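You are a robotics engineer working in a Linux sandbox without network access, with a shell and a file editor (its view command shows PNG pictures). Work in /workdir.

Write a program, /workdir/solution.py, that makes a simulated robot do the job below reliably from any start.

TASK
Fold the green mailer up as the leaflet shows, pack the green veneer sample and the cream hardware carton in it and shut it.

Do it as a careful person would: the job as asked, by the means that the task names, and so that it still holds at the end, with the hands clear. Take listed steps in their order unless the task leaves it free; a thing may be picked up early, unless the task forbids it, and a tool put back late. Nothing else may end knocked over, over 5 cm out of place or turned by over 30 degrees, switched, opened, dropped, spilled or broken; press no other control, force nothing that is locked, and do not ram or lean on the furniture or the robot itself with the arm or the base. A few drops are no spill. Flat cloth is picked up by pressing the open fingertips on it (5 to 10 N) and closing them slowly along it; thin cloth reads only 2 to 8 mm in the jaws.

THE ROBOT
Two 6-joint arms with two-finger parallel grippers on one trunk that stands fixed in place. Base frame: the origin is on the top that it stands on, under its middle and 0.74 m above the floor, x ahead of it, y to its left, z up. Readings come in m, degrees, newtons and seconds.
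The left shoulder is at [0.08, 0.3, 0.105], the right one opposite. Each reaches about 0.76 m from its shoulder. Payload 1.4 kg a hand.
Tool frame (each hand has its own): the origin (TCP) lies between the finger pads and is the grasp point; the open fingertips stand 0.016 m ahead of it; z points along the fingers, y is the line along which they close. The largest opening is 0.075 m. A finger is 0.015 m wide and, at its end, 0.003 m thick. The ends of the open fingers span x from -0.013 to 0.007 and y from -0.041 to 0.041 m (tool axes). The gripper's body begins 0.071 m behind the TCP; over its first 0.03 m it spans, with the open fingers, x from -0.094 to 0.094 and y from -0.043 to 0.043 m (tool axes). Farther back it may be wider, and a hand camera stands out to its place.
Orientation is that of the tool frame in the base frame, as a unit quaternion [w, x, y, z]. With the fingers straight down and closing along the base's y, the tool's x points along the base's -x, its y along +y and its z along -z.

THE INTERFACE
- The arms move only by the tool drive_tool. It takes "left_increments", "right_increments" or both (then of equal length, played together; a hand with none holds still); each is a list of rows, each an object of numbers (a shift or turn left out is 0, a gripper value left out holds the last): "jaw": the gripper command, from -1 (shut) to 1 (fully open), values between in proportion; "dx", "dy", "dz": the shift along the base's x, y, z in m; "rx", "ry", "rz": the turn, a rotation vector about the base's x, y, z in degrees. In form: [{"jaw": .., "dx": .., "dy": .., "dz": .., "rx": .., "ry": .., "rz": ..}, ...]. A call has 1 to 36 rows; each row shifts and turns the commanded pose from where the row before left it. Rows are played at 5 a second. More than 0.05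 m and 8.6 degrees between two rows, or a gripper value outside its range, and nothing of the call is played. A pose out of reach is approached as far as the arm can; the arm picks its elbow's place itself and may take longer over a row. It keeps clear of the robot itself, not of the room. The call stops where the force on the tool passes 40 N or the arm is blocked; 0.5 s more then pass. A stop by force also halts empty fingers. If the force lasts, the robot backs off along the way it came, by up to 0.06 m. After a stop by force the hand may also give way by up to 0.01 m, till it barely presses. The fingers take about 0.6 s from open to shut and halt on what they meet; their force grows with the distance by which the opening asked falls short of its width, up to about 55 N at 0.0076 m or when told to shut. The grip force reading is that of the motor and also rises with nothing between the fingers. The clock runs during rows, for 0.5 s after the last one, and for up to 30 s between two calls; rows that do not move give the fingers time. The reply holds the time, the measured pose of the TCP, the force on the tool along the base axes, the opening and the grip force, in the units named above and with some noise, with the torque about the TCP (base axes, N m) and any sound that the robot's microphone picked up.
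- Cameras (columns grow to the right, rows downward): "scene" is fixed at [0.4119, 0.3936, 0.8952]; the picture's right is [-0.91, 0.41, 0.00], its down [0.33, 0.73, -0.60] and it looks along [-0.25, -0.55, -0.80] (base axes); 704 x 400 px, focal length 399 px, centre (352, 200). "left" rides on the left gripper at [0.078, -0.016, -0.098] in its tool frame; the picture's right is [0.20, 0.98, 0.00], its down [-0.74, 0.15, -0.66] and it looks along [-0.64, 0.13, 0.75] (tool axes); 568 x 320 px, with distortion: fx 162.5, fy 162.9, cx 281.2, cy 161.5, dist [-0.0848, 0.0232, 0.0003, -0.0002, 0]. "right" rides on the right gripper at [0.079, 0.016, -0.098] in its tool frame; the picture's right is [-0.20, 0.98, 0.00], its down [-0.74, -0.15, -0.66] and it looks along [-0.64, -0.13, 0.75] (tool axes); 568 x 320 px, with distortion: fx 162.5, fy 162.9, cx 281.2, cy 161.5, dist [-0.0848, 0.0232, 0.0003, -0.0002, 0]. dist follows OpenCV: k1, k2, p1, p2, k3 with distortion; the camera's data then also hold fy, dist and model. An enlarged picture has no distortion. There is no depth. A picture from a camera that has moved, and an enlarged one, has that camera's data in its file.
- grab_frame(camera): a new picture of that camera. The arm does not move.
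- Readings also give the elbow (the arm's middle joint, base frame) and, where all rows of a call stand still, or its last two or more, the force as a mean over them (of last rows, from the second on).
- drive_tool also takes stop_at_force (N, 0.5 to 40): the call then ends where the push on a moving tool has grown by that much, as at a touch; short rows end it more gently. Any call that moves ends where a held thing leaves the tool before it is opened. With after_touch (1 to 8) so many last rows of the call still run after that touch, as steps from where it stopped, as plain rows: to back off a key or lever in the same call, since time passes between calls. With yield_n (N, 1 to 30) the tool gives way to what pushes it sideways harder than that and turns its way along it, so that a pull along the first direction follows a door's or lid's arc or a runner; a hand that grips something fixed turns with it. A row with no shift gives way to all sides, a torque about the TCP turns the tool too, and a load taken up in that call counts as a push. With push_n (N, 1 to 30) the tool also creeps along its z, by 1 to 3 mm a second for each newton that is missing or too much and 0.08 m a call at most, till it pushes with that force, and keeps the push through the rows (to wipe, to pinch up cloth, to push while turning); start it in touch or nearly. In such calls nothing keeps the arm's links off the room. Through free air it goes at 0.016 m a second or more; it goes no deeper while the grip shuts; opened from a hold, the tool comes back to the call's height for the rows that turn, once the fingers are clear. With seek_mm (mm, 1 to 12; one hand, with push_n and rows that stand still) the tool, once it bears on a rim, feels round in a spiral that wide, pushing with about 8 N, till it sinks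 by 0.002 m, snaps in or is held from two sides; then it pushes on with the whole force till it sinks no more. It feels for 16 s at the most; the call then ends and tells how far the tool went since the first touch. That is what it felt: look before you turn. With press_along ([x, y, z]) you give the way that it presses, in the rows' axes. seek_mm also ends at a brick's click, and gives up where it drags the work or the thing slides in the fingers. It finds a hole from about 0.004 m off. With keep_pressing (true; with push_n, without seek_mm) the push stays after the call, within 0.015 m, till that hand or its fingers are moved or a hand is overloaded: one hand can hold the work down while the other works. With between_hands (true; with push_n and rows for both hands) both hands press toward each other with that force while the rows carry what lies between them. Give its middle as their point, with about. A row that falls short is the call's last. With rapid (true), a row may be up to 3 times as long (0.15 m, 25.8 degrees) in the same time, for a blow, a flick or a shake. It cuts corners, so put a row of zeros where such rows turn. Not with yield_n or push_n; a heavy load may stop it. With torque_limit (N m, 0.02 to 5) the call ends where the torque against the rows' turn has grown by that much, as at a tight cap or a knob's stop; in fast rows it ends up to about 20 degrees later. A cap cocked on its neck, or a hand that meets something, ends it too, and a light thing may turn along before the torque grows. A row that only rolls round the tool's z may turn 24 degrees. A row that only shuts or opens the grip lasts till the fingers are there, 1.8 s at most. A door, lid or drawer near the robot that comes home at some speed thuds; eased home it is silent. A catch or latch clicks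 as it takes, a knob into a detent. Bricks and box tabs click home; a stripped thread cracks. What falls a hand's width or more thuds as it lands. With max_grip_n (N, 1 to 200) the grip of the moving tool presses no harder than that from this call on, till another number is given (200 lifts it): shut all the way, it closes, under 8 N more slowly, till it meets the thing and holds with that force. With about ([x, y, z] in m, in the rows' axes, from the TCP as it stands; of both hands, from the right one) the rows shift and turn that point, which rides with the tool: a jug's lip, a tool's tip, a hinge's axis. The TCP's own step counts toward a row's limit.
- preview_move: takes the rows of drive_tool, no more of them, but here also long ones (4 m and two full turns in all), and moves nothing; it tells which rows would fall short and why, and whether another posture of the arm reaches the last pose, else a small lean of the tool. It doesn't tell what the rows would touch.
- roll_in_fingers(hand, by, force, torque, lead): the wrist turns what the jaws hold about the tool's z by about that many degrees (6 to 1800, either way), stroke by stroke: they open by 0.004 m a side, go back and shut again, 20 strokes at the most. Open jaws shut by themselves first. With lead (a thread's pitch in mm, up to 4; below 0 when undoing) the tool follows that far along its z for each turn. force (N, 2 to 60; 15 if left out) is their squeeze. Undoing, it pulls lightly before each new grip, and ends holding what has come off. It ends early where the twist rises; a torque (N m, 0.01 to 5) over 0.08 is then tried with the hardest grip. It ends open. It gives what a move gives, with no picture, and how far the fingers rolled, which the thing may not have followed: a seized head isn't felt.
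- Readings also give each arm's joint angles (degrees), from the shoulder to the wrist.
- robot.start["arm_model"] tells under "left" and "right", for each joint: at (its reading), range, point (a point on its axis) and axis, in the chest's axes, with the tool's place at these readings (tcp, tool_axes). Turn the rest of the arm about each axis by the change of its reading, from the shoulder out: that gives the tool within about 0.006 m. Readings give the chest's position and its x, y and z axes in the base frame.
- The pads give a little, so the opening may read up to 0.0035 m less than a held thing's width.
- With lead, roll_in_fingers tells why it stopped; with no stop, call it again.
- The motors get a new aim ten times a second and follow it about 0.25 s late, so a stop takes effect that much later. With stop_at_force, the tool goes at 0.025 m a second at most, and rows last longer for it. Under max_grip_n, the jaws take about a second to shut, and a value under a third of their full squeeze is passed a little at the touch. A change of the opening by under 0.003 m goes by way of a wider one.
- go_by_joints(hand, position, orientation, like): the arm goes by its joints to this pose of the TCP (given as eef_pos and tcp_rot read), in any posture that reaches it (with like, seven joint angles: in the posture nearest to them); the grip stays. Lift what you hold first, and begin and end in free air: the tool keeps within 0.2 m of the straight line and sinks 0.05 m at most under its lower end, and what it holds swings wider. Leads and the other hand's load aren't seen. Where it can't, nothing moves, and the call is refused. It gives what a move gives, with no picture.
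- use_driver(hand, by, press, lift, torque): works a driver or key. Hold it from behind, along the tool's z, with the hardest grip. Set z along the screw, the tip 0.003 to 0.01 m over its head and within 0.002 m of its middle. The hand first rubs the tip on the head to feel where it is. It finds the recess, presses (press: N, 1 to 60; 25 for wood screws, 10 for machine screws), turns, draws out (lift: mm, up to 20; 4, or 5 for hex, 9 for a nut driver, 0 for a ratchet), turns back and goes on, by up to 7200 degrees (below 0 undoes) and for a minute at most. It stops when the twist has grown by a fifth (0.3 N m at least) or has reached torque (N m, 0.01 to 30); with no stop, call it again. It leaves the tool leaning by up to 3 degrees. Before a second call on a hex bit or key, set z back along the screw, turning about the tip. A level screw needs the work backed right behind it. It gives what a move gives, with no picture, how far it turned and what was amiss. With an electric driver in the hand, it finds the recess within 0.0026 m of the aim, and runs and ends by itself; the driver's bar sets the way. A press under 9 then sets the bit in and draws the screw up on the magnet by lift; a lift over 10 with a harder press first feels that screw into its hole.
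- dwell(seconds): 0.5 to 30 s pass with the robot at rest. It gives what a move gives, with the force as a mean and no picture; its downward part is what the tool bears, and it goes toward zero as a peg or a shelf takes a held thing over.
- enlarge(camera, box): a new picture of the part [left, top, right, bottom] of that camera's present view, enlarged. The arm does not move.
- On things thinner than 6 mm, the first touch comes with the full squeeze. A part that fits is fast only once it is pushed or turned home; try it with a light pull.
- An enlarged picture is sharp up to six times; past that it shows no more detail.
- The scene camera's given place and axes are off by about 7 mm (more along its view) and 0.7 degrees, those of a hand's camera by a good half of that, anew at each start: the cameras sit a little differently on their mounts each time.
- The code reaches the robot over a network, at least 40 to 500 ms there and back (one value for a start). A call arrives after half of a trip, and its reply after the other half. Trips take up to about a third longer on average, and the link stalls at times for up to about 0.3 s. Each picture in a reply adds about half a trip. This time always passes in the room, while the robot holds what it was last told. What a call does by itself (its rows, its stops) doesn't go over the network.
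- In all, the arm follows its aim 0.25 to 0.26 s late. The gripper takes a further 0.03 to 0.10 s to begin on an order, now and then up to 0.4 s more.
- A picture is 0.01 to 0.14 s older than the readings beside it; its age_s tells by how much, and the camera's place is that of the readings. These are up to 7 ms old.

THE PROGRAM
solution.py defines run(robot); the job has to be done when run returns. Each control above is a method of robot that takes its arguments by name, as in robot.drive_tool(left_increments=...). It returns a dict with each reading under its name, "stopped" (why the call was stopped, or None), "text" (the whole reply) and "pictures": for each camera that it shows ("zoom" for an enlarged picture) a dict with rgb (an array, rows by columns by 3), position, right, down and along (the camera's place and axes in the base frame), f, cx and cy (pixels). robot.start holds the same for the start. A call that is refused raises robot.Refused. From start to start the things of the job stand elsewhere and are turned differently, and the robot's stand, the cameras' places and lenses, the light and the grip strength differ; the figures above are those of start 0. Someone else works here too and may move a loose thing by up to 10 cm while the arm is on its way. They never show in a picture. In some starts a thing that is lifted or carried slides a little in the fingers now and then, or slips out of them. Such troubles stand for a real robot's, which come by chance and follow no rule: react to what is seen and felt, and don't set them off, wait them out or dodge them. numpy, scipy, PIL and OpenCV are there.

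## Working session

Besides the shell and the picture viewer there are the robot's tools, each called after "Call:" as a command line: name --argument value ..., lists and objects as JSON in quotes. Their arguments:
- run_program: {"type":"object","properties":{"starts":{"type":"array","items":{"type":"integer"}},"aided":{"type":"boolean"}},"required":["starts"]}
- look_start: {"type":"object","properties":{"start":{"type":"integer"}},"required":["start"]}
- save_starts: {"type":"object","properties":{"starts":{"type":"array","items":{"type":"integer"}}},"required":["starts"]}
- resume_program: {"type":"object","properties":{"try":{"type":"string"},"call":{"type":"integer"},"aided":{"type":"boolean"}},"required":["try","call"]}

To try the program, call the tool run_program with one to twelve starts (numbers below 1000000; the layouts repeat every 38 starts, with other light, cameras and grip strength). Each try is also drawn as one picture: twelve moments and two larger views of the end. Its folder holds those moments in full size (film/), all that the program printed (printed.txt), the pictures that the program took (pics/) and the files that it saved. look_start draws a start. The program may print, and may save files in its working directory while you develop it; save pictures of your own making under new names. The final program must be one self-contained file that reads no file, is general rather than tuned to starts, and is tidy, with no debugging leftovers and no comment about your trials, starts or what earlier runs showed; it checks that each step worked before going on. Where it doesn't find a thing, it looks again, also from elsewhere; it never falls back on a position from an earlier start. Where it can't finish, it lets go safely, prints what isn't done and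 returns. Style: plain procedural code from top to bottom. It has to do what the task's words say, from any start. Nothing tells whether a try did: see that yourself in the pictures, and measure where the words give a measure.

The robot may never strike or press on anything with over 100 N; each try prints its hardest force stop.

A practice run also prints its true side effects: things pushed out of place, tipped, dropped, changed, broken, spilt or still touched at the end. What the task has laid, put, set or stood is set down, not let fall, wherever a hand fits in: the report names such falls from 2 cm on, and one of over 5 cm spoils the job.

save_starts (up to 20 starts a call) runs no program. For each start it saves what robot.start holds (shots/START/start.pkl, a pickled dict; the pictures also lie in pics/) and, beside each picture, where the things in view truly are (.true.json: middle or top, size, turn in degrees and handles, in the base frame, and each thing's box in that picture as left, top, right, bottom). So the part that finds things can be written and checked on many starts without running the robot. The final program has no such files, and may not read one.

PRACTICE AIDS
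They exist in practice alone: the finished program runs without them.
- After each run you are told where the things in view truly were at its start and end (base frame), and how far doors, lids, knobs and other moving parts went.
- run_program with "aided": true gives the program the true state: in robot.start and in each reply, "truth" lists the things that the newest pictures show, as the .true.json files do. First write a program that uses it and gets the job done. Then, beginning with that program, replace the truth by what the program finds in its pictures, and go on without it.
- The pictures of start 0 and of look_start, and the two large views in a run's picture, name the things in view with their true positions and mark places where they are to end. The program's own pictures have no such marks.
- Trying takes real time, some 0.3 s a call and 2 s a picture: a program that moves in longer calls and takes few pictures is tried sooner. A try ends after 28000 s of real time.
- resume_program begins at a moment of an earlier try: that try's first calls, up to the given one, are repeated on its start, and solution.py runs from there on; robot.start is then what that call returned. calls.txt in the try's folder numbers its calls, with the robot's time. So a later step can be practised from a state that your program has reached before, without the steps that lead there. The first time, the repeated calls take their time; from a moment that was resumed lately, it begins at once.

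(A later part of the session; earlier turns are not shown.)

```bash
cd /workdir && cat src/3_move.py src/5_folds.py
```

```text
# ---------------------------------------------------------------- moving

def tool_axes(along, camera_side):
    """The tool's axes from the way its fingers point and the side that its camera is on."""
    z = unit(np.asarray(along, float))
    x = unit(camera_side - z * (z @ camera_side))
    return np.column_stack([x, np.cross(z, x), z])


def leaning(to_u, to_v, camera):
    """The axes of a tool that points down, its camera at that heading, with its body leant over."""
    return turn_of([-to_v, to_u, 0]) @ tool_axes(-Z, rot(Z, camera)[:, 0])


def step(point, R, width, finger=0, force=(0, 0, 0), pace=0.03):
    """A waypoint with the fingertips' middle, or the tip of finger 1 or -1, at the point, pressing with the force."""
    at = TIP + finger * width / 2 * Y
    return dict(p=np.asarray(point, float) - R @ at, R=R, width=width, at=at, force=np.asarray(force, float), pace=pace)


def backed_off(way, distance, direction=None):
    """The waypoint drawn back along the fingers, or moved in the given direction, without its force."""
    direction = -way['R'][:, 2] if direction is None else direction
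    return dict(way, p=way['p'] + distance * direction, force=np.zeros(3))


def placed(ways, R, t):
    return [dict(way, p=t + R @ way['p'], R=R @ way['R'], force=R @ way['force']) for way in ways]


def box_pose():
    return np.array([STATE['box'][key] for key in ('x', 'y', 'yaw')])


def at_pose(ways, pose):
    return placed(ways, rot(Z, pose[2]), np.array([*pose[:2], 0]))


def on_box(ways):
    return at_pose(ways, box_pose())


def mirrored(ways, side):
    """The waypoints for the mailer's + side, turned into those for the given side."""
    M = np.array([side, 1, 1.])
    return [dict(way, p=way['p'] * M, R=M[:, None] * way['R'] * [1, side, 1], at=way['at'] * [1, side, 1],
                 force=way['force'] * M) for way in ways]


def between(a, b, share):
    way = {key: a[key] + (b[key] - a[key]) * share for key in ('p', 'width', 'at', 'force', 'pace')}
    return dict(way, R=turn_of(turn_between(a['R'], b['R']) * share) @ a['R'])


def pressing(hand, q, at, force):
    """The joint commands that make the force: the soft joints are aimed past their places."""
    p, R, places, axes = true_forward(hand, q)
    return q + (MOTOR_GIVE + LINK_GIVE) * joint_torques(places, axes, p + (R @ at[..., None])[..., 0], force)


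def postures(hand, ways):
    p, R, at, force = (np.array([way[key] for way in ways]) for key in ('p', 'R', 'at', 'force'))
    return pressing(hand, true_inverse(hand, p, R), at, force)


def way_at(hand, q, width=OPEN):
    p, R = true_forward(hand, q)[:2]
    return step(p + R @ TIP, R, width)


def take_pose(hand):
    """Take the pose where the hand stands as the one last commanded."""
    STATE['command'][hand] = joints(hand)
    STATE['way'][hand] = way_at(hand, joints(hand), opening(hand))


def settle(hand):
    """Command the hand's pose outright, so that the next shifts start from a known pose."""
    p, R = forward(hand, STATE['command'][hand])[:2]
    x, y, z, w = Rotation.from_matrix(R).as_quat()
    STATE['reading'] = STATE['robot'].go_by_joints(hand=hand, position=p.tolist(), orientation=[w, x, y, z],
                                                   like=np.insert(STATE['command'][hand], 2, 0).tolist())


def rows_for(hand, q, widths):
    p, R = forward(hand, np.vstack([STATE['command'][hand], q]))[:2]
    numbers = np.c_[np.diff(p, axis=0), turn_between(R[:-1], R[1:]), np.clip(np.array(widths) / OPEN * 2 - 1, -1, 1)]
    return [dict(zip(('dx', 'dy', 'dz', 'rx', 'ry', 'rz', 'jaw'), row)) for row in numbers.tolist()]


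def play(tracks, **options):
    """Send each hand's postures and openings, one a row. Card that gives way in the jaws does not end the move."""
    for hand, (q, widths) in tracks.items():
        if joint_room(q[-1]) < 0 or joint_room(q).min() < min(0, joint_room(STATE['command'][hand])) - 0.5:
            raise Trouble('the %s arm cannot reach a pose' % hand)
    done, count = 0, len(q)
    while done < count:
        rows = {hand + '_increments': rows_for(hand, q[done:done + 36], widths[done:done + 36]) for hand, (q, widths) in tracks.items()}
        reply = STATE['reading'] = STATE['robot'].drive_tool(**rows, **options)
        STATE['clicks'] += reply['text'].count('click')
        gave_way = re.search(r'row (\d+).*held thing left', reply['stopped'] or '')
        if reply['stopped'] and not gave_way or 'out of reach' in reply['text']:
            for hand in tracks:
                take_pose(hand)
            raise Trouble('a move was cut short')
        done = min(count, done + (int(gave_way[1]) if gave_way else 36))
        for hand, (q, widths) in tracks.items():
            STATE['command'][hand] = q[done - 1]
        if gave_way:
            for hand in SIDE:
                settle(hand)


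def move_hands(paths, rest=0, **options):
    """Take the hands through their waypoints together, on straight lines."""
    fine = {hand: [STATE['way'][hand]] for hand in paths}
    for goals in zip(*paths.values()):
        legs = [(hand, fine[hand][-1], goal) for hand, goal in zip(paths, goals)]
        count = max(max(np.linalg.norm(b['p'] - a['p']), np.linalg.norm(turn_between(a['R'], b['R'])) / 250,
                        abs(b['width'] - a['width'])) / b['pace'] + np.linalg.norm(b['force'] - a['force']) / 5
                    for _, a, b in legs)
        for hand, a, b in legs:
            fine[hand] += [between(a, b, share) for share in np.linspace(0, 1, int(count + 0.99) + 1)[1:-1]] + [b]
    fine = {hand: ways[1:] + ways[-1:] * rest for hand, ways in fine.items()}
    play({hand: (postures(hand, ways), [way['width'] for way in ways]) for hand, ways in fine.items()}, **options)
    for hand, ways in fine.items():
        STATE['way'][hand] = ways[-1]


def move(hand, ways, rest=0, **options):
    move_hands({hand: ways}, rest, **options)


def route(hand, goal, width):
    """Postures that lead through free air to the goal, or None."""
    start, other = STATE['command'][hand], arm_balls(OTHER[hand], joints(OTHER[hand]), OPEN)

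    def room(q):
        return arm_room(hand, q, width, STATE['box'], other)
    first, last = np.minimum(room(np.array([start, goal])) - 0.002, 0.02)

    def free(q):
        away = [abs(q - end).max(-1) * 0.0006 for end in (start, goal)]
        return (room(q) > np.minimum(0.02, np.minimum(first + away[0], last + away[1]))).all(0)
    if free(np.linspace(start, goal, 50)):
        return [start, goal]
    rng = np.random.default_rng(0)
    for spread in (10, 15, 20, 25, 30, 40, 50):
        ends = np.linspace(start, goal, 9)[rng.integers(0, 4, (150, 2)) + [0, 5]]
        bends = np.clip(ends + spread * (rng.normal(size=(150, 1, 6)) + 0.5 * rng.normal(size=ends.shape)),
                        JOINT_LOW + 4, JOINT_HIGH - 4)
        tries = np.concatenate([0 * bends[:, :1] + start, bends, 0 * bends[:, :1] + goal], 1)
        for count in (2, 7):
            tries = tries[free(np.linspace(tries[:, :-1], tries[:, 1:], count)).all(1)]
        for corners in tries[np.argsort(abs(np.diff(tries, axis=1)).max(2).sum(1))]:
            if free(np.linspace(corners[:-1], corners[1:], 40)).all():
                return list(corners)
    return None


def travel(hand, way):
    """Go through free air to the waypoint."""
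    corners = route(hand, postures(hand, [way])[0], max(way['width'], opening(hand)))
    if corners is None:
        raise Trouble('the %s arm finds no free way' % hand)
    q = np.vstack([np.linspace(a, b, 100) for a, b in zip(corners, corners[1:])])
    p, R = forward(hand, q)[:2]
    effort = np.max([np.linalg.norm(np.diff(p, axis=0), axis=1) / 0.04, abs(np.diff(q, axis=0)).max(1) / 9,
                     np.linalg.norm(turn_between(R[:-1], R[1:]), axis=1) / 8], 0)
    effort = np.r_[0, np.cumsum(effort)]
    marks = np.linspace(0, effort[-1], int(effort[-1]) + 2)[1:]
    q = np.column_stack([np.interp(marks, effort, column) for column in q.T])
    play({hand: (q, [STATE['way'][hand]['width']] * (len(q) // 3) + [way['width']] * (len(q) - len(q) // 3))})
    STATE['way'][hand] = way


def visit(hand, ways, **options):
    travel(hand, ways[0])
    move(hand, ways[1:], **options)


def let_go(hand):
    """Open the fingers a little and draw them back."""
    take_pose(hand)
    way = dict(STATE['way'][hand], width=min(OPEN, opening(hand) + 0.02))
    for distance in (0.07, 0.04, 0.02, 0):
        away = backed_off(way, distance, unit(Z - 2 * way['R'][:, 2]))
        if joint_room(postures(hand, [away])[0]) > 0:
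            return move(hand, [way, way, away])


def pause(seconds):
    STATE['reading'] = STATE['robot'].dwell(seconds=seconds)


# ---------------------------------------------------------------- the hands' paths, in the mailer's axes

def tipped(angle):
    """The axes of a tool whose jaws close along v, its fingers tipped by the angle toward the front wall's edge."""
    return tool_axes(-Y * sin(angle) - Z * cos(angle), X)


def pinch_path(wall, u):
    """One finger presses beside the front wall's hinge, the other nips its edge, and the hand tips over and back."""
    reach = 0.0608 * cos(wall)
    outer, wide = -np.sign(tipped(0)[1, 1]), min(OPEN, reach + 0.014)
    beside = np.array([u, -0.0615 - reach, 0])
    heel = beside + wide * Y + CARD * Z
    ways = [step(beside + 0.06 * Z, tipped(-6), wide, outer),
            step(beside + 0.008 * Z, tipped(-6), wide, outer, pace=0.02),
            step(beside, tipped(-6), wide, outer, -4 * Z, pace=0.004),
            step((beside + heel) / 2, tipped(-3.5), wide, 0, -16 * Z)]
    for share in (0.25, 0.5, 0.75, 1, 1):
        width = wide - share * 0.005
        way = step(heel - Y * width / 2 * (1 - 0.6 * share) - 0.001 * Z, tipped(share - 3.5), width, -0.6 * share * outer, -18 * Z)
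        ways.append(dict(way, width=wide - 0.016 * share))
    for angle, press in [(a, 18) for a in np.r_[0, np.linspace(4, 55, 8)]] + [(55, 6), (12, 5)]:
        way = step(heel + 0.003 * sin(angle) * Z, tipped(angle), wide - 0.005 - 0.003 * sin(angle), -outer, -press * Z, 0.016)
        ways.append(dict(way, width=wide - 0.022))
    return ways + [step(heel + 0.004 * Z, tipped(5), OPEN, -outer), step(heel + 0.07 * Z, tipped(0), OPEN, -outer)]


def overfold_path(wall, u):
    """The closing jaws stand the half raised front wall up, and the hand bends it on past upright."""
    hinge, inner, wide = np.array([u, -0.0565, CARD / 2]), np.sign(tipped(0)[1, 1]), min(OPEN, 0.0608 * cos(wall) + 0.018)
    heel = hinge + [0, 0.004, CARD / 2]
    ways = [step(heel + height * Z, tipped(0), wide, inner) for height in (0.07, 0.008)]
    ways += [step(heel, tipped(0), width, inner, -12 * Z, 0.005) for width in [wide] + [0.003] * 4]
    ways += [step(hinge - 0.009 * tipped(angle)[:, 2], tipped(angle), 0, 0, -4 * Z, 0.02) for angle in (0, 46, 46)]
    ways += [step(hinge + 0.011 * Z, tipped(-6), width, pace=0.02) for width in (0, 0.04, 0.04, 0.04)]
    return ways + [backed_off(ways[-1], 0.07)]


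def grip(u, v, heading, side, width=0):
    """The fingertips either side of the flat card at (u, v), pointing along the heading, the camera to one side."""
    along = rot(Z, heading)[:, 0]
    return step([u, v, CARD / 2], tool_axes(along, side * np.cross(Z, along)), width, pace=0.02)


def on_panel(way, name, **angles):
    return placed([way], *panel_frames(dict(FLAT, **angles))[name])[0]


def front_hold(hold, wall, lift=0, width=0, press=0):
    """The grip on the front wall. A hold is the hand, the side that it comes from and its fingers' heading."""
    _, side, heading = hold
    u = 0.04 if heading < 130 else 0.025
    way = backed_off(on_panel(grip(u, -0.08, heading, -1, width), 'front', front=wall), lift, Z)
    return mirrored([dict(way, force=-press * Z, at=(PANELS['front']['hinge'] + u * X - way['p']) @ way['R'])], side)[0]


def hold_path(hold, wall):
    astride = front_hold(hold, wall, width=0.04)
    return [backed_off(astride, 0.06), astride] + [front_hold(hold, wall)] * 3


def press_path(hold, far_forward):
    """Shut fingers come down on the bottom, from over the front wall; far forward, they leave room for the back wall to lean in."""
    v, wall, heading, force = (-0.035, 72, 100, 16) if far_forward else (0.005, 68, hold[2] - 10, 12)
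    press = step([0.03 * hold[1], v, CARD + 0.002], front_hold((*hold[:2], heading), wall)['R'], 0, 0, -force * Z, 0.01)
    return [dict(backed_off(press, 0.075, Z), pace=0.03), dict(backed_off(press, 0.018, Z), pace=0.02), backed_off(press, 0.002, Z), press, press]


def wing_catch():
    """The open jaws come in from the side and take the + wing of the lifted blank, then sink with it."""
    catch = backed_off(on_panel(grip(0.105, 0.16, 197, 1, OPEN), 'wing+', **{'wing+': 28}), 0.038, Z)
    return [backed_off(catch, 0.065, X), catch, dict(catch, width=0),
            on_panel(grip(0.105, 0.17, 197, 1), 'wing+', back=18, **{'wing+': 25})]


def back_path():
    """With the + wing loose between the jaws, the hand raises the back wall and lets it come back half way."""
    R = grip(0, 0, 197, 1)['R']
    ways = [on_panel(step([0.1, 0.173, 0], R, 0.03, -np.sign(R[2, 1]), push * Z, 0.02), 'wing+', back=wall, **{'wing+': wing})
            for wall, wing, push in ((20, 25, 0), (45, 20, 1.5), (65, 14, 1.5), (84, 8, 1.5), (84, 8, 1.5), (62, 8, 0), (40, 8, 0))]
    return ways + [backed_off(ways[-1], 0.055)]


def back_push_path(wall):
    """Shut fingers go under the tuck flap's + edge and push the half raised back wall past upright."""
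    ways = [step([0.055, 0.0565 + 0.18 * cos(a), 0.18 * sin(a)], rot(X, 20) @ leaning(45, 0, 180), 0, 0,
                 (a > wall) * np.array([0, -sin(a), cos(a)]), 0.02) for a in np.r_[np.linspace(wall - 20, 134, 6), 134, 100, 70, 48]]
    return [backed_off(ways[0], 0.06, X)] + ways + [backed_off(ways[-1], 0.06, X)]


def sweep(tips, first, last, force):
    """Shut fingers go behind a + flap and push it round through the tips (u, v, z, flap's angle), leaning as they go."""
    tips, first, last = np.array(tips, float), np.array(first), np.array(last)
    ways = [step(tip[:3] / 1000, leaning(*first + (last - first) * tip[3] / tips[-1, 3]), 0, 0,
                 force * (tip[3] > 0) * np.array([-sin(tip[3]), -np.sign(tips[0, 1]) * cos(tip[3]), 0]), 0.02) for tip in tips]
    return [backed_off(ways[0], 0.04)] + ways + [ways[-1], backed_off(ways[4], 0), backed_off(ways[3], 0.012, X), backed_off(ways[3], 0.06)]


def ear_path(wall):
    if wall == 'front':
        return sweep([(128, -79, 38, 0), (131, -65, 38, 0), (131, -47, 38, 30), (121, -30, 38, 60), (103, -21, 38, 90),
                      (87, -20, 38, 120)], (17, 9, 7), (38, -17, -3), 1.5)
    return sweep([(128, 98, 16, 0), (131, 82, 16, 0), (132, 58, 24, 30), (124, 40, 30, 60), (103, 31, 35, 90),
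                  (82, 32, 36, 120)], (41, 6, -112), (56, -22, -129), 1.5)


def wing_path():
    """A stroke at the + wing's edge breaks its crease; a second one brings it round, and the jaws nip it flat on the lid."""
    def tip(u, v, z, push=(0, 0, 0), width=0):
        return step(np.array([u, v, z]) / 1000, leaning(50, 0, 0), width / 1000, 1, push, 0.02)
    first = [tip(150, 84, 120), tip(126, 78, 112)] + [tip(124, 24, 112, (-1, -3, 0))] * 2
    second = [tip(155, 35, 120), tip(140, 84, 120), tip(112, 80, 120), tip(111, 35, 120, (-1.3, -2.7, 0)), tip(101, 22, 124, (-2.7, -1.3, 0))]
    nip = [tip(102, 24, 128, -2 * X, 54), tip(80, 26, 130, -3 * X, 52), tip(63, 33, 132, -2 * X, 42)] + [tip(65, 56, 132)] * 3
    return first + second + nip + [tip(65, 40, 132, width=34), tip(130, 40, 132, width=34)]


def ear_hold(wall, ear, width=0, press=0):
    """The grip on the back wall's + ear."""
    way = on_panel(grip(0.124, 0.09, -147, 1, width), 'back ear+', **{'back': wall, 'back ear+': ear})
    return dict(way, force=-press * Z, at=(PANELS['back']['hinge'] + 0.09 * X - way['p']) @ way['R'])


def under_flap(tip, lean, push=(0, 0, 0)):
    return step(np.array(tip) / 1000, leaning(lean, 0, -175), 0, 0, push, 0.02)


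def span(first, second, lean, push=(0, 0, 0), pace=0.015):
    """The fingertips at two points (in mm), the first one pushing, with the hand leant away from its camera."""
    first, second = np.array([first, second]) / 1000
    y = unit(first - second)
    return step(first, rot(y, lean) @ tool_axes(y * y[2] - Z, np.cross(Z, y)), np.linalg.norm(first - second), 1, push, pace)


def flap_path():
    """The fingers go under the + side flap of the lifted blank and push it past upright."""
    return [under_flap(*numbers) for numbers in (
        ((245, -32, 70), 35), ((242, -32, 20), 35), ((202, -32, 20), 37), ((190, -25, 42), 45), ((163, -15, 68), 48, (-0.7, 0, 0.7)),
        ((134, -8, 82), 45, (-1.2, 0, 0.5)), ((107, -8, 72), 45, (-1.5, 0, 0)), ((80, -8, 58), 45, (-2, 0, 0)),
        ((80, -8, 58), 45, (-2, 0, 0)), ((150, -8, 58), 45), ((205, -8, 90), 45))]


def roll_path(first):
    """One finger rolls the + inner wall over the ears, then the jaws slide down the double wall and squeeze it.

    On the first side, the other finger keeps the front wall upright meanwhile and then swings round the corner.
    """
    if first:
        ways = [under_flap((212, -15, 64), 45)] + flap_path()[4:6] + [span(*numbers) for numbers in (
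            ((107, -6, 88), (112, -72, 60), 38, (-2, 0, 0)), ((81, -6, 84), (86, -62, 52), 33, (-2, 0, -4)),
            ((72, -6, 72), (82, -61, 44), 28, (-1.5, 0, -4.5)), ((71, -6, 59), (84, -61, 37), 22, (-1.5, 0, -4.5)),
            ((71, -12, 58), (100, -68, 36), 16, (-1.5, 0, -4.5)), ((71, -20, 58), (120, -52, 32), -5, (-1.5, 0, -4.5)))]
    else:
        ways = [span(*numbers) for numbers in (
            ((212, -14, 64), (213, -14, 63), -15), ((163, -14, 68), (164, -14, 67), -15, (-0.7, 0, 0.7)),
            ((134, -14, 82), (135, -14, 81), -20, (-1.2, 0, 0.5)), ((107, -14, 88), (140, -14, 60), -20, (-2, 0, 0)),
            ((81, -14, 84), (118, -14, 58), -20, (-2, 0, -4)), ((72, -14, 72), (109, -14, 49), -20, (-1.5, 0, -4.5)))]
    return ways + [span(*numbers) for numbers in (
        ((71, -24, 57), (103, -24, 37), -20, (-1, 0, -4.5)), ((69, -24, 45), (101, -24, 32), -20, (0, 0, -4)),
        ((71, -18, 28), (102, -18, 22), -18, (0, 0, -3)), ((72, -12, 14), (102, -12, 11), -15, (0, 0, -3)),
        ((72, -12, 14), (101, -12, 11), -15))] + [
        step([0.095, -0.012, 0.011], leaning(2, -15, -90), width, pace=0.012) for width in (0, 0, 0, 0.03, 0.03)] + [
        step([0.098, -0.033, 0.088], leaning(2, -15, -90), 0.03)]


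def seat_path():
    """The jaws right the front wall and slide down it, till a finger's side presses the + double wall home."""
    def astride(wall, height, width, press=0):
        way = on_panel(grip(0.038, -0.055 - height, 145, -1, width), 'front', front=wall)
        return dict(way, force=-press * Z, at=([0.08, -0.05, 0.06] - way['p']) @ way['R'])
    return [backed_off(astride(86, 0.048, 0.03), 0.06), astride(86, 0.048, 0.03)] + [astride(86, 0.046, 0.004)] * 2 + [
        astride(95, 0.046, 0.004), astride(95, 0.044, 0.004, 5)] + [astride(95, 0.037, 0.004, 22)] * 3 + [
        astride(88, 0.042, 0.03), astride(88, 0.05, 0.03), backed_off(astride(88, 0.055, 0.03), 0.04)]


def in_front(v, z, lean, push_v=0, push_z=0, out=35):
    """Shut fingers on the mailer's middle line (mm), leant out to the + side and by lean toward the lid."""
    axes = rot(X, -lean) @ leaning(out + max(0, z - 120) / 5, 0, 0)
    return step(np.array([5, v, z]) / 1000, axes, 0, 0, (0, push_v, push_z), 0.015)


def lid_path():
    """The fingers go behind the straight tuck flap and stroke the lid down, which keeps the mailer from tipping."""
    ways = [in_front(100, 235, 0), in_front(95, 218, 0)] + [
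        in_front(58 - r * sin(a) + 5 * cos(a), 62.5 + r * cos(a) + 5 * sin(a), -a / 6, sin(a) - cos(a), -sin(a) - cos(a))
        for a, r in ((0, 154), (15, 143), (30, 133), (45, 126), (60, 122), (75, 120), (90, 120))]
    return [dict(way, alone=True) for way in ways[:-1]] + ways[-1:]


def backer(push=0):
    return step([0, 0.062, 0.042], leaning(35, 20, 0), 0, 0, -push * Y, 0.015)


def on_tuck(lid, tuck, lever, push, along=0):
    """The fingertips on the tuck flap, that far from its hinge (mm), pushing square to it and along it."""
    a, b = lid + 90, lid + tuck + 90
    v = 56.5 + 109.5 * cos(a) + lever * cos(b) + 4.5 * sin(b)
    z = 62.5 + 109.5 * sin(a) + lever * sin(b) - 4.5 * cos(b)
    return in_front(v, z, -10 - tuck / 7, -push * sin(b) - along * cos(b), push * cos(b) - along * sin(b), 18)


def crease_path():
    """The fingers bend the tuck flap over the front wall, slip round its edge and push that up and in."""
    return [on_tuck(88, 0, 44, 2, 1), on_tuck(88, 20, 44, 4.5, 1.5), on_tuck(88, 45, 45, 4.7)] + [
        in_front(v, z, -6, push, 0, 18) for v, z, push in (
            (-92, 10, 3.3), (-84, 12, 4.7), (-74, 32, 4.7), (-68, 62, 4.2), (-60, 76, 4), (-48, 78, 4), (-40, 78, 4),
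            (-75, 78, 0), (-105, 85, 0))]


def tuck_path(lid, tuck):
    """The fingers push the creased tuck flap in over the front wall and take it down."""
    return [backed_off(on_tuck(lid, tuck, 38, 0), 0.025, unit(Z - Y))] + [on_tuck(*numbers) for numbers in (
        (lid, tuck, 38, 0), (lid + 4, 80, 38, 1.5), (56, 95, 38, 2.5), (55, 106, 38, 3.3), (56, 114, 38, 4), (61, 114, 38, 4), (68, 110, 38, 3.5, -1))]


def shut_path():
    return [in_front(*numbers, out=18) for numbers in ((-72, 72, -25), (-70, 125, -20), (-34, 125, -15), (-38, 95, -15, 0, -4),
                                                       (-42, 64, -15, 0, -8), (-42, 66, -15), (-42, 120, -15))]
```

```bash
cd /workdir && cat src/6_plan.py src/7_look.py
```

```text
# ---------------------------------------------------------------- choosing where the mailer should lie

HOLDS = list(product(SIDE, (1, -1), (125, 100, 135)))
PLACES = lattice(np.arange(0.12, 0.53, 0.015), np.arange(-0.42, 0.43, 0.015), range(-198, 20, 6))


def wrapped(change):
    """A change of pose, with its turn taken the short way round."""
    return change - 360 * np.round(change / 360 * Z)


def room_at(hand, ways, poses, room=30.0, other=None):
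    """For each pose of the ways, the arm's least room on them: in degrees at a joint or in millimetres round the arm."""
    room, turns = np.zeros(len(poses)) + room, rot(Z, poses[:, 2])
    for exact, way in product((False, True), ways):
        live = np.flatnonzero(room > 0)
        if not len(live):
            break
        p, R = turns[live] @ way['p'] + poses[live] * [1, 1, 0], turns[live] @ way['R']
        if exact:
            q = true_inverse(hand, p, R)
            room[live] = np.min([room[live], joint_room(q), joint_room(pressing(hand, q, way['at'], turns[live] @ way['force'])),
                                 1000 * arm_room(hand, q, way['width'], other=other)], 0)
        else:
            room[live[joint_room(inverse(hand, p, R)) < -3]] = 0
    return room


def mailer_room(poses):
    """For each pose, how far (mm) the mailer keeps from the things round it and its bottom from the table's edge."""
    rim = rim_points(panel_frames(lying_at(0 * Z, STATE['box'])))[::6]
    points = with_radii(put(rim, poses), [0.012] * len(rim))
    feet = [[*foot_of(hand)[:2], z, 0.055] for hand in SIDE for z in (0.03, 0.1)]
    return 1000 * np.min([leaflet_distance(points[..., :3]).min(-1) - 0.012, ball_gap(points, item_balls()),
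                          ball_gap(points[..., rim[:, 2] > 0.015, :], np.vstack([POST[:8], feet])),
                          on_table(put(np.array([[0, 0.06, 0], [0, -0.04, 0]]), poses)).min(-1) + 0.005], 0)


def gap_between(hand, ways, other_ways, poses, shape):
    """For each pose, the least gap (mm) between the two arms on their ways, and between their links and the mailer."""
    turns, middles, arms = rot(Z, poses[:, 2])[:, None], poses[:, None] * [1, 1, 0], []
    for arm, path in ((hand, ways), (OTHER[hand], other_ways))[:1 + bool(other_ways)]:
        p, R = (np.array([way[key] for way in path if 'alone' not in way]) for key in 'pR')
        arms.append(arm_balls(arm, true_inverse(arm, put(p, poses), turns @ R), 0))
    links = np.concatenate(arms, 1)[:, :, 20:]
    card = card_distance(panel_frames(lying_at(0 * Z, shape)), (links[..., :3] - middles[:, None]) @ turns, NAMES[:5]) - links[..., 3]
    apart = ball_gap(*(balls.reshape(len(poses), -1, 4) for balls in arms)) if other_ways else 1
    return 1000 * np.minimum(apart + 0.02, card.min((1, 2)) + 0.01)


def best_place(jobs, helps, **angles):
    """Choose one of the jobs (hand, side, ways), the other hand's hold and the mailer's pose that leave the arms the most room.

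    helps(hold, side) gives the ways of the other hand; the angles are those of panels that the job takes out of the arms' way.
    """
    change = wrapped(PLACES - box_pose())
    poses = box_pose() + np.vstack([0 * Z, change])
    effort = np.r_[-1.5, 12 * np.hypot(*change.T[:2]) + 0.02 * abs(change[:, 2])]
    best, choice = -99, None
    for hand, side, ways in jobs:
        room = room_at(hand, ways, poses, 16)
        room[room > 0] = np.minimum(room[room > 0], 2 * mailer_room(poses[room > 0]))
        for hold in (hold for hold in HOLDS if hold[0] != hand):
            other_ways = helps(hold, side)
            both = room_at(hold[0], hold_path(hold, easy_wall())[:3:2] + other_ways, poses, room)
            toll = effort + (hold != STATE['hold']) + 2 * (hold[1] == side) + 1.5 * (hold[2] != 125) + 999 * (both <= 0)
            for batch in np.split(np.argsort(toll - both)[:400], 20):
                if both[batch[0]] - toll[batch[0]] > best:
                    least = np.minimum(both[batch], gap_between(hand, ways, other_ways, poses[batch], dict(STATE['box'], **angles)))
                    scores = least - toll[batch] - 999 * (least <= 0)
                    if scores.max() > best:
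                        best, choice = scores.max(), ((hand, side, ways), hold, poses[batch[scores.argmax()]], least[scores.argmax()])
    if choice is None:
        raise Trouble('there is no place where both hands reach the mailer')
    return choice


def hold_room(poses):
    """For each of the mailer's poses and each hold, the arm's room while the other arm rests."""
    resting = {hand: arm_balls(hand, STATE['rest'][hand], OPEN) for hand in SIDE}
    return np.stack([room_at(hold[0], hold_path(hold, easy_wall())[:3:2], poses, other=resting[OTHER[hold[0]]]) for hold in HOLDS], -1)


def easy_wall():
    """The angle at which the front wall is held while the mailer is moved."""
    return np.clip(STATE['box']['front'] + 5, 68, 88)


def next_stroke(goal, last_hold):
    """The hold for the next stroke on the mailer's way to the goal, the number of poses that it lasts, and the whole way."""
    start, rng = box_pose(), np.random.default_rng(0)
    change = wrapped(goal - start)
    least, choice = 50, None
    for count, enough in ((1, 2.5), (100, 4.5), (500, 50)):
        changes = change - np.outer(np.arange(count) % 2, Z) * 360 * np.sign(change[2]) * (abs(change[2]) > 100)
        corners = start + np.linspace(0, 1, 4)[:, None, None] * changes
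        corners[1:3, 1:] += (rng.normal(size=(count - 1, 3)) + rng.normal(size=(2, count - 1, 3))) * [0.035, 0.05, 15]
        length = (np.linalg.norm(np.diff(corners, axis=0) * [1, 1, 0.004], axis=2)).sum(0)
        steps = int(np.median(length) / 0.075) + 1
        tracks = np.concatenate([np.linspace(a, b, steps, endpoint=False) for a, b in zip(corners, corners[1:])] + [corners[3:]])
        clear = mailer_room(tracks)
        free = (clear >= min(0, clear[0, 0]) - 1).all(0)
        if not free.any():
            continue
        tracks, length = tracks[:, free], length[free]
        room = hold_room(tracks.reshape(-1, 3))
        toll = np.where(room > 0, np.exp(-abs(room) / 3), 99).reshape(len(tracks), -1, len(HOLDS))
        to_go, swaps = toll[-1] + [last_hold not in (None, hold) for hold in HOLDS], []
        for here in toll[-2::-1]:
            stay = here + to_go
            to_go = np.minimum(stay, 1 + 3 * here + (stay + 2 * here).min(1, keepdims=True))
            swaps.insert(0, to_go < stay)
        cost = stay + length[:, None] + [hold != STATE['hold'] for hold in HOLDS]
        track, k = np.unravel_index(cost.argmin(), cost.shape)
        if cost.min() < least:
            least, choice = cost.min(), (HOLDS[k], ([swap[track, k] for swap in swaps[1:]] + [True]).index(True) + 2, tracks[:, track])
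        if least < enough:
            return choice
    raise Trouble('there is no way to slide the mailer to where it is needed')


# ---------------------------------------------------------------- looking

def choose_rest(hand):
    """A posture with the hand high and out of the way."""
    q = lattice((-25, -55, -85, 0), (-35, -20, -50, 0), [105], [75], [90], [0])
    STATE['rest'][hand] = q[np.minimum(arm_room(hand, q, OPEN), 0.05).argmax()]


def rest(hand):
    if abs(STATE['command'][hand] - STATE['rest'][hand]).max() > 3:
        travel(hand, way_at(hand, STATE['rest'][hand]))


def viewpoints(hand, target, farthest=0.45, steepest=60):
    """Some postures in free air from which the hand's camera sees the target past the fingers."""
    distance, heading, tilt, roll, aside = STATE['chance'].uniform([0.18, 0, 0, 0, -30], [farthest, 360, steepest, 360, 30], (6000, 5)).T
    sight = rot(Z, heading) @ rot(Y, tilt) @ rot(Z, roll) @ tool_axes(-Z, X)
    R = sight @ rot(X, aside) @ rot(Y, 14)
    q = true_inverse(hand, target - distance[:, None] * sight[:, :, 2] - R @ STATE['mount'][hand][0], R)
    q = q[joint_room(q) > 8][:600]
    return q[arm_room(hand, q, OPEN, STATE['box'], arm_balls(OTHER[hand], joints(OTHER[hand]), OPEN)) > 0.025][:80]


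def imagined(hand, q):
    """The hand's camera as it would be in the posture."""
    balls = np.vstack([POST, arm_balls(hand, q, OPEN), arm_balls(OTHER[hand], joints(OTHER[hand]), OPEN)])
    return hand_camera(dict(STATE['camera'][hand], q=q, robot=balls))


def insight(cam, free):
    """How much a picture from the camera would tell about the free values."""
    frames = panel_frames(STATE['box'])
    J = np.hstack(edge_motion(frames, cam, list(free), *outline_in_view(frames, cam))) * np.r_[list(free.values()), cam['sigma']]
    return -np.log(np.diag(np.linalg.inv(0.05 * J.T @ J + np.eye(J.shape[1])))[:len(free)] + 0.002).sum()


def go_to_best(hand, q, scores):
    for i in np.argsort(scores)[::-1][:6]:
        if route(hand, q[i], OPEN):
            return travel(hand, way_at(hand, q[i]))
    raise Trouble('the %s hand finds no place to look from' % hand)


def mailer_views(hand):
    return viewpoints(hand, put(np.array([[0, 0.01, 0.05 * sin(STATE['box']['back'])]]), box_pose())[0])


def close_up():
    """The scene camera's enlarged picture of the mailer, in a list that is empty where it is out of view."""
    cam = dict(STATE['camera']['scene'], p=STATE['scene'][0], R=STATE['scene'][1])
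    uv, size = project(cam, rim_points(panel_frames(STATE['box']))), cam['rgb'].shape[1::-1]
    low, high = np.clip([uv.min(0) - 22, uv.max(0) + 22], 0, size).astype(int).tolist()
    if min(np.subtract(high, low)) < 30:
        return []
    return [view_of('scene', STATE['robot'].enlarge(camera='scene', box=low + high)['pictures']['zoom'])]


def measure(cams, unsure=()):
    """Fit the mailer to the pictures; the unsure panels may stand at any angle. Gives how well the first picture agrees."""
    free = dict({name: 8 if name in unsure else 2 for name in NAMES[1:] if abs(STATE['box'][name]) > 3 or name in unsure},
                x=0.006, y=0.006, yaw=2.5)
    box, cams, _ = fit_box(match_green(STATE['box'], cams, unsure), cams, free, (10, 6, 4, 3, 3))
    STATE['box'] = box
    return agreement(cams[0])


def look(*unsure, hand=None):
    """Measure the mailer with a free hand's camera; where the picture does not agree, look again from elsewhere."""
    hand = OTHER[STATE['hold'][0]] if STATE['hold'] else hand or nearer_hand(box_pose())
    free, cams, before = dict(dict.fromkeys(unsure, 15), x=0.006, y=0.006, yaw=2.5), [], STATE['box']
    for _ in range(3):
        q = mailer_views(hand)
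        away = abs(q - STATE['command'][hand]).max(1, initial=0)
        go_to_best(hand, q, [insight(imagined(hand, posture), free) for posture in q] + np.minimum(away, 90) / (15 if cams else -60))
        cams = [snap(hand)] + cams + close_up() * (not cams)
        STATE['box'] = lying_at(box_pose(), before)
        if measure(cams, unsure) > 0.5:
            return
    raise Trouble('the mailer does not look as expected')


def nearer_hand(place):
    return 'left' if place[1] > 0 else 'right'


def calibrate(hand, count):
    """Look at the mailer from several postures, to find it and the arm's errors."""
    for _ in range(count):
        used = [cam['q'] for cam, *_ in STATE['sightings'] if cam['name'] == hand]
        q = mailer_views(hand)
        sight = np.array([len(outline_in_view(panel_frames(STATE['box']), imagined(hand, posture))[0]) for posture in q])
        novelty = np.min([np.linalg.norm((q - old) * [1, 1, 1, 1, 1, 0.5], axis=1) for old in used], 0) if used else 1
        go_to_best(hand, q, sight * novelty)
        cam = dict(snap(hand), sigma=[0.01] * 3 + [4] * 3)
        box = match_green(STATE['box'], [cam], ())
        box, (fitted,), doubt = fit_box(box, [cam], dict(front=4 if box['front'] > 3 else 0.1, back=0.1))
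        if agreement(fitted) > 0.5:
            R, t = panel_frames(box)['base']
            STATE['sightings'].append((cam, len(STATE['places']) - 1, (fitted['p'] - t) @ R, R.T @ fitted['R'], doubt[2:, 2:]))
            STATE['places'] = list(solve_errors(STATE['sightings'], STATE['places']))
            STATE['box'] = lying_at(STATE['places'][-1], box)


def find_mailer():
    """Find the blank and the leaflet, then set the arms' and the scene camera's errors right."""
    STATE['camera'] = {name: view_of(name, picture) for name, picture in STATE['robot'].start['pictures'].items()}
    blanks, leaflets = [], []
    for turn in range(2):
        cam = snap('scene') if turn else STATE['camera']['scene']
        blanks.append(find_blank(cam))
        seen, score = max(blanks, key=lambda found: found[1])
        leaflets.append(find_leaflet(cam, seen))
        STATE.update(box=lying_at(seen, FLAT), leaflet=max(leaflets, key=lambda found: found[1])[0], places=[seen])
        for hand in SIDE:
            choose_rest(hand)
            rest(hand)
    if score < 0.25:
        raise Trouble('the mailer is not in view')
    close = close_up()
    for hand in (nearer_hand(seen), OTHER[nearer_hand(seen)]):
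        calibrate(hand, 5)
        rest(hand)
    R, t = panel_frames(match_green(lying_at(seen, FLAT), close, ()))['base']
    turn = rot(Z, STATE['box']['yaw']) @ R.T
    p = box_pose() * [1, 1, 0] + turn @ (cam['p'] - t)
    fitted = fit_box(STATE['box'], [dict(close[0], p=p, R=turn @ cam['R'], pivot=p, sigma=[0.007] * 3 + [0.7] * 3)], {})[1][0]
    STATE['scene'] = fitted['p'], fitted['R']
    STATE['leaflet'] = max((find_leaflet(dict(view, p=fitted['p'], R=fitted['R']), box_pose()) for view in (cam, STATE['camera']['scene'])),
                           key=lambda found: found[1])[0]


def in_sight(cam, points):
    """Which points on the table the camera sees well."""
    uv, ray = project(cam, points), points - cam['p']
    sharp = cam['fx'] * -ray[:, 2] / (ray * ray).sum(1) > 220
    within = (ray @ cam['R'][:, 2] > 0.05) & (uv > 12).all(1) & (uv < np.subtract(cam['rgb'].shape[1::-1], 12)).all(1)
    return sharp & within & ~hidden_by(cam['robot'], cam['p'], points) & (panel_hits(panel_frames(STATE['box']), cam['p'], points) > 1).all(0)


def locate(name, hand=None):
    """Look for the item, first where it was last seen, till two pictures agree on where it lies."""
    release()
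    spots = lattice(np.arange(-0.3, 0.8, 0.02), np.arange(-0.9, 0.9, 0.02), [0.016])
    reach = np.min([np.linalg.norm(spots - foot_of(arm), axis=1) for arm in SIDE], 0)
    spots = spots[(on_table(spots) > -0.05) & (leaflet_distance(spots) > 0.01) & (reach < 0.76) & (reach > 0.08)]
    unseen = spots[(card_distance(panel_frames(STATE['box']), spots) > 0.04) & (on_table(spots) > 0) & (from_leaflet(spots)[1] < 0.05)]
    guess = STATE['items'].get(name, STATE['last seen'].get(name))
    near = box_pose() + rot(Z, STATE['leaflet'][2]) @ [0.38 if name == 'hardware carton' else -0.38, 0.06, 0] if guess is None else guess
    for _ in range(16):
        if guess is None and not len(unseen):
            break
        target = unseen[np.linalg.norm(unseen[:, :2] - near[:2], axis=1).argmin()] if guess is None else guess * [1, 1, 0]
        eye = hand if hand and guess is not None else nearer_hand(target)
        q = viewpoints(eye, target) if guess is None else viewpoints(eye, target, 0.3, 50)
        wanted = unseen if guess is None else put(lattice(np.linspace(-0.09, 0.09, 7), np.linspace(-0.06, 0.06, 5), [0.016]), guess)
        unseen = unseen[np.linalg.norm(unseen - target, axis=1) > 0.05]
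        try:
            go_to_best(eye, q, [in_sight(imagined(eye, posture), wanted).sum() for posture in q])
        except Trouble:
            guess = None
            continue
        cam = snap(eye)
        unseen = unseen[~in_sight(cam, unseen)]
        found = find_item(cam, name, spots[in_sight(cam, spots)])
        if found is not None and guess is not None and np.hypot(*(found - guess)[:2]) < 0.012 and abs(sin(found[2] - guess[2])) < 0.15:
            STATE['items'][name] = STATE['last seen'][name] = np.r_[found[:2], found[2] + 180 * round((guess[2] - found[2]) / 180)]
            return
        guess = found
    raise Trouble('the %s is not to be found' % name)
```

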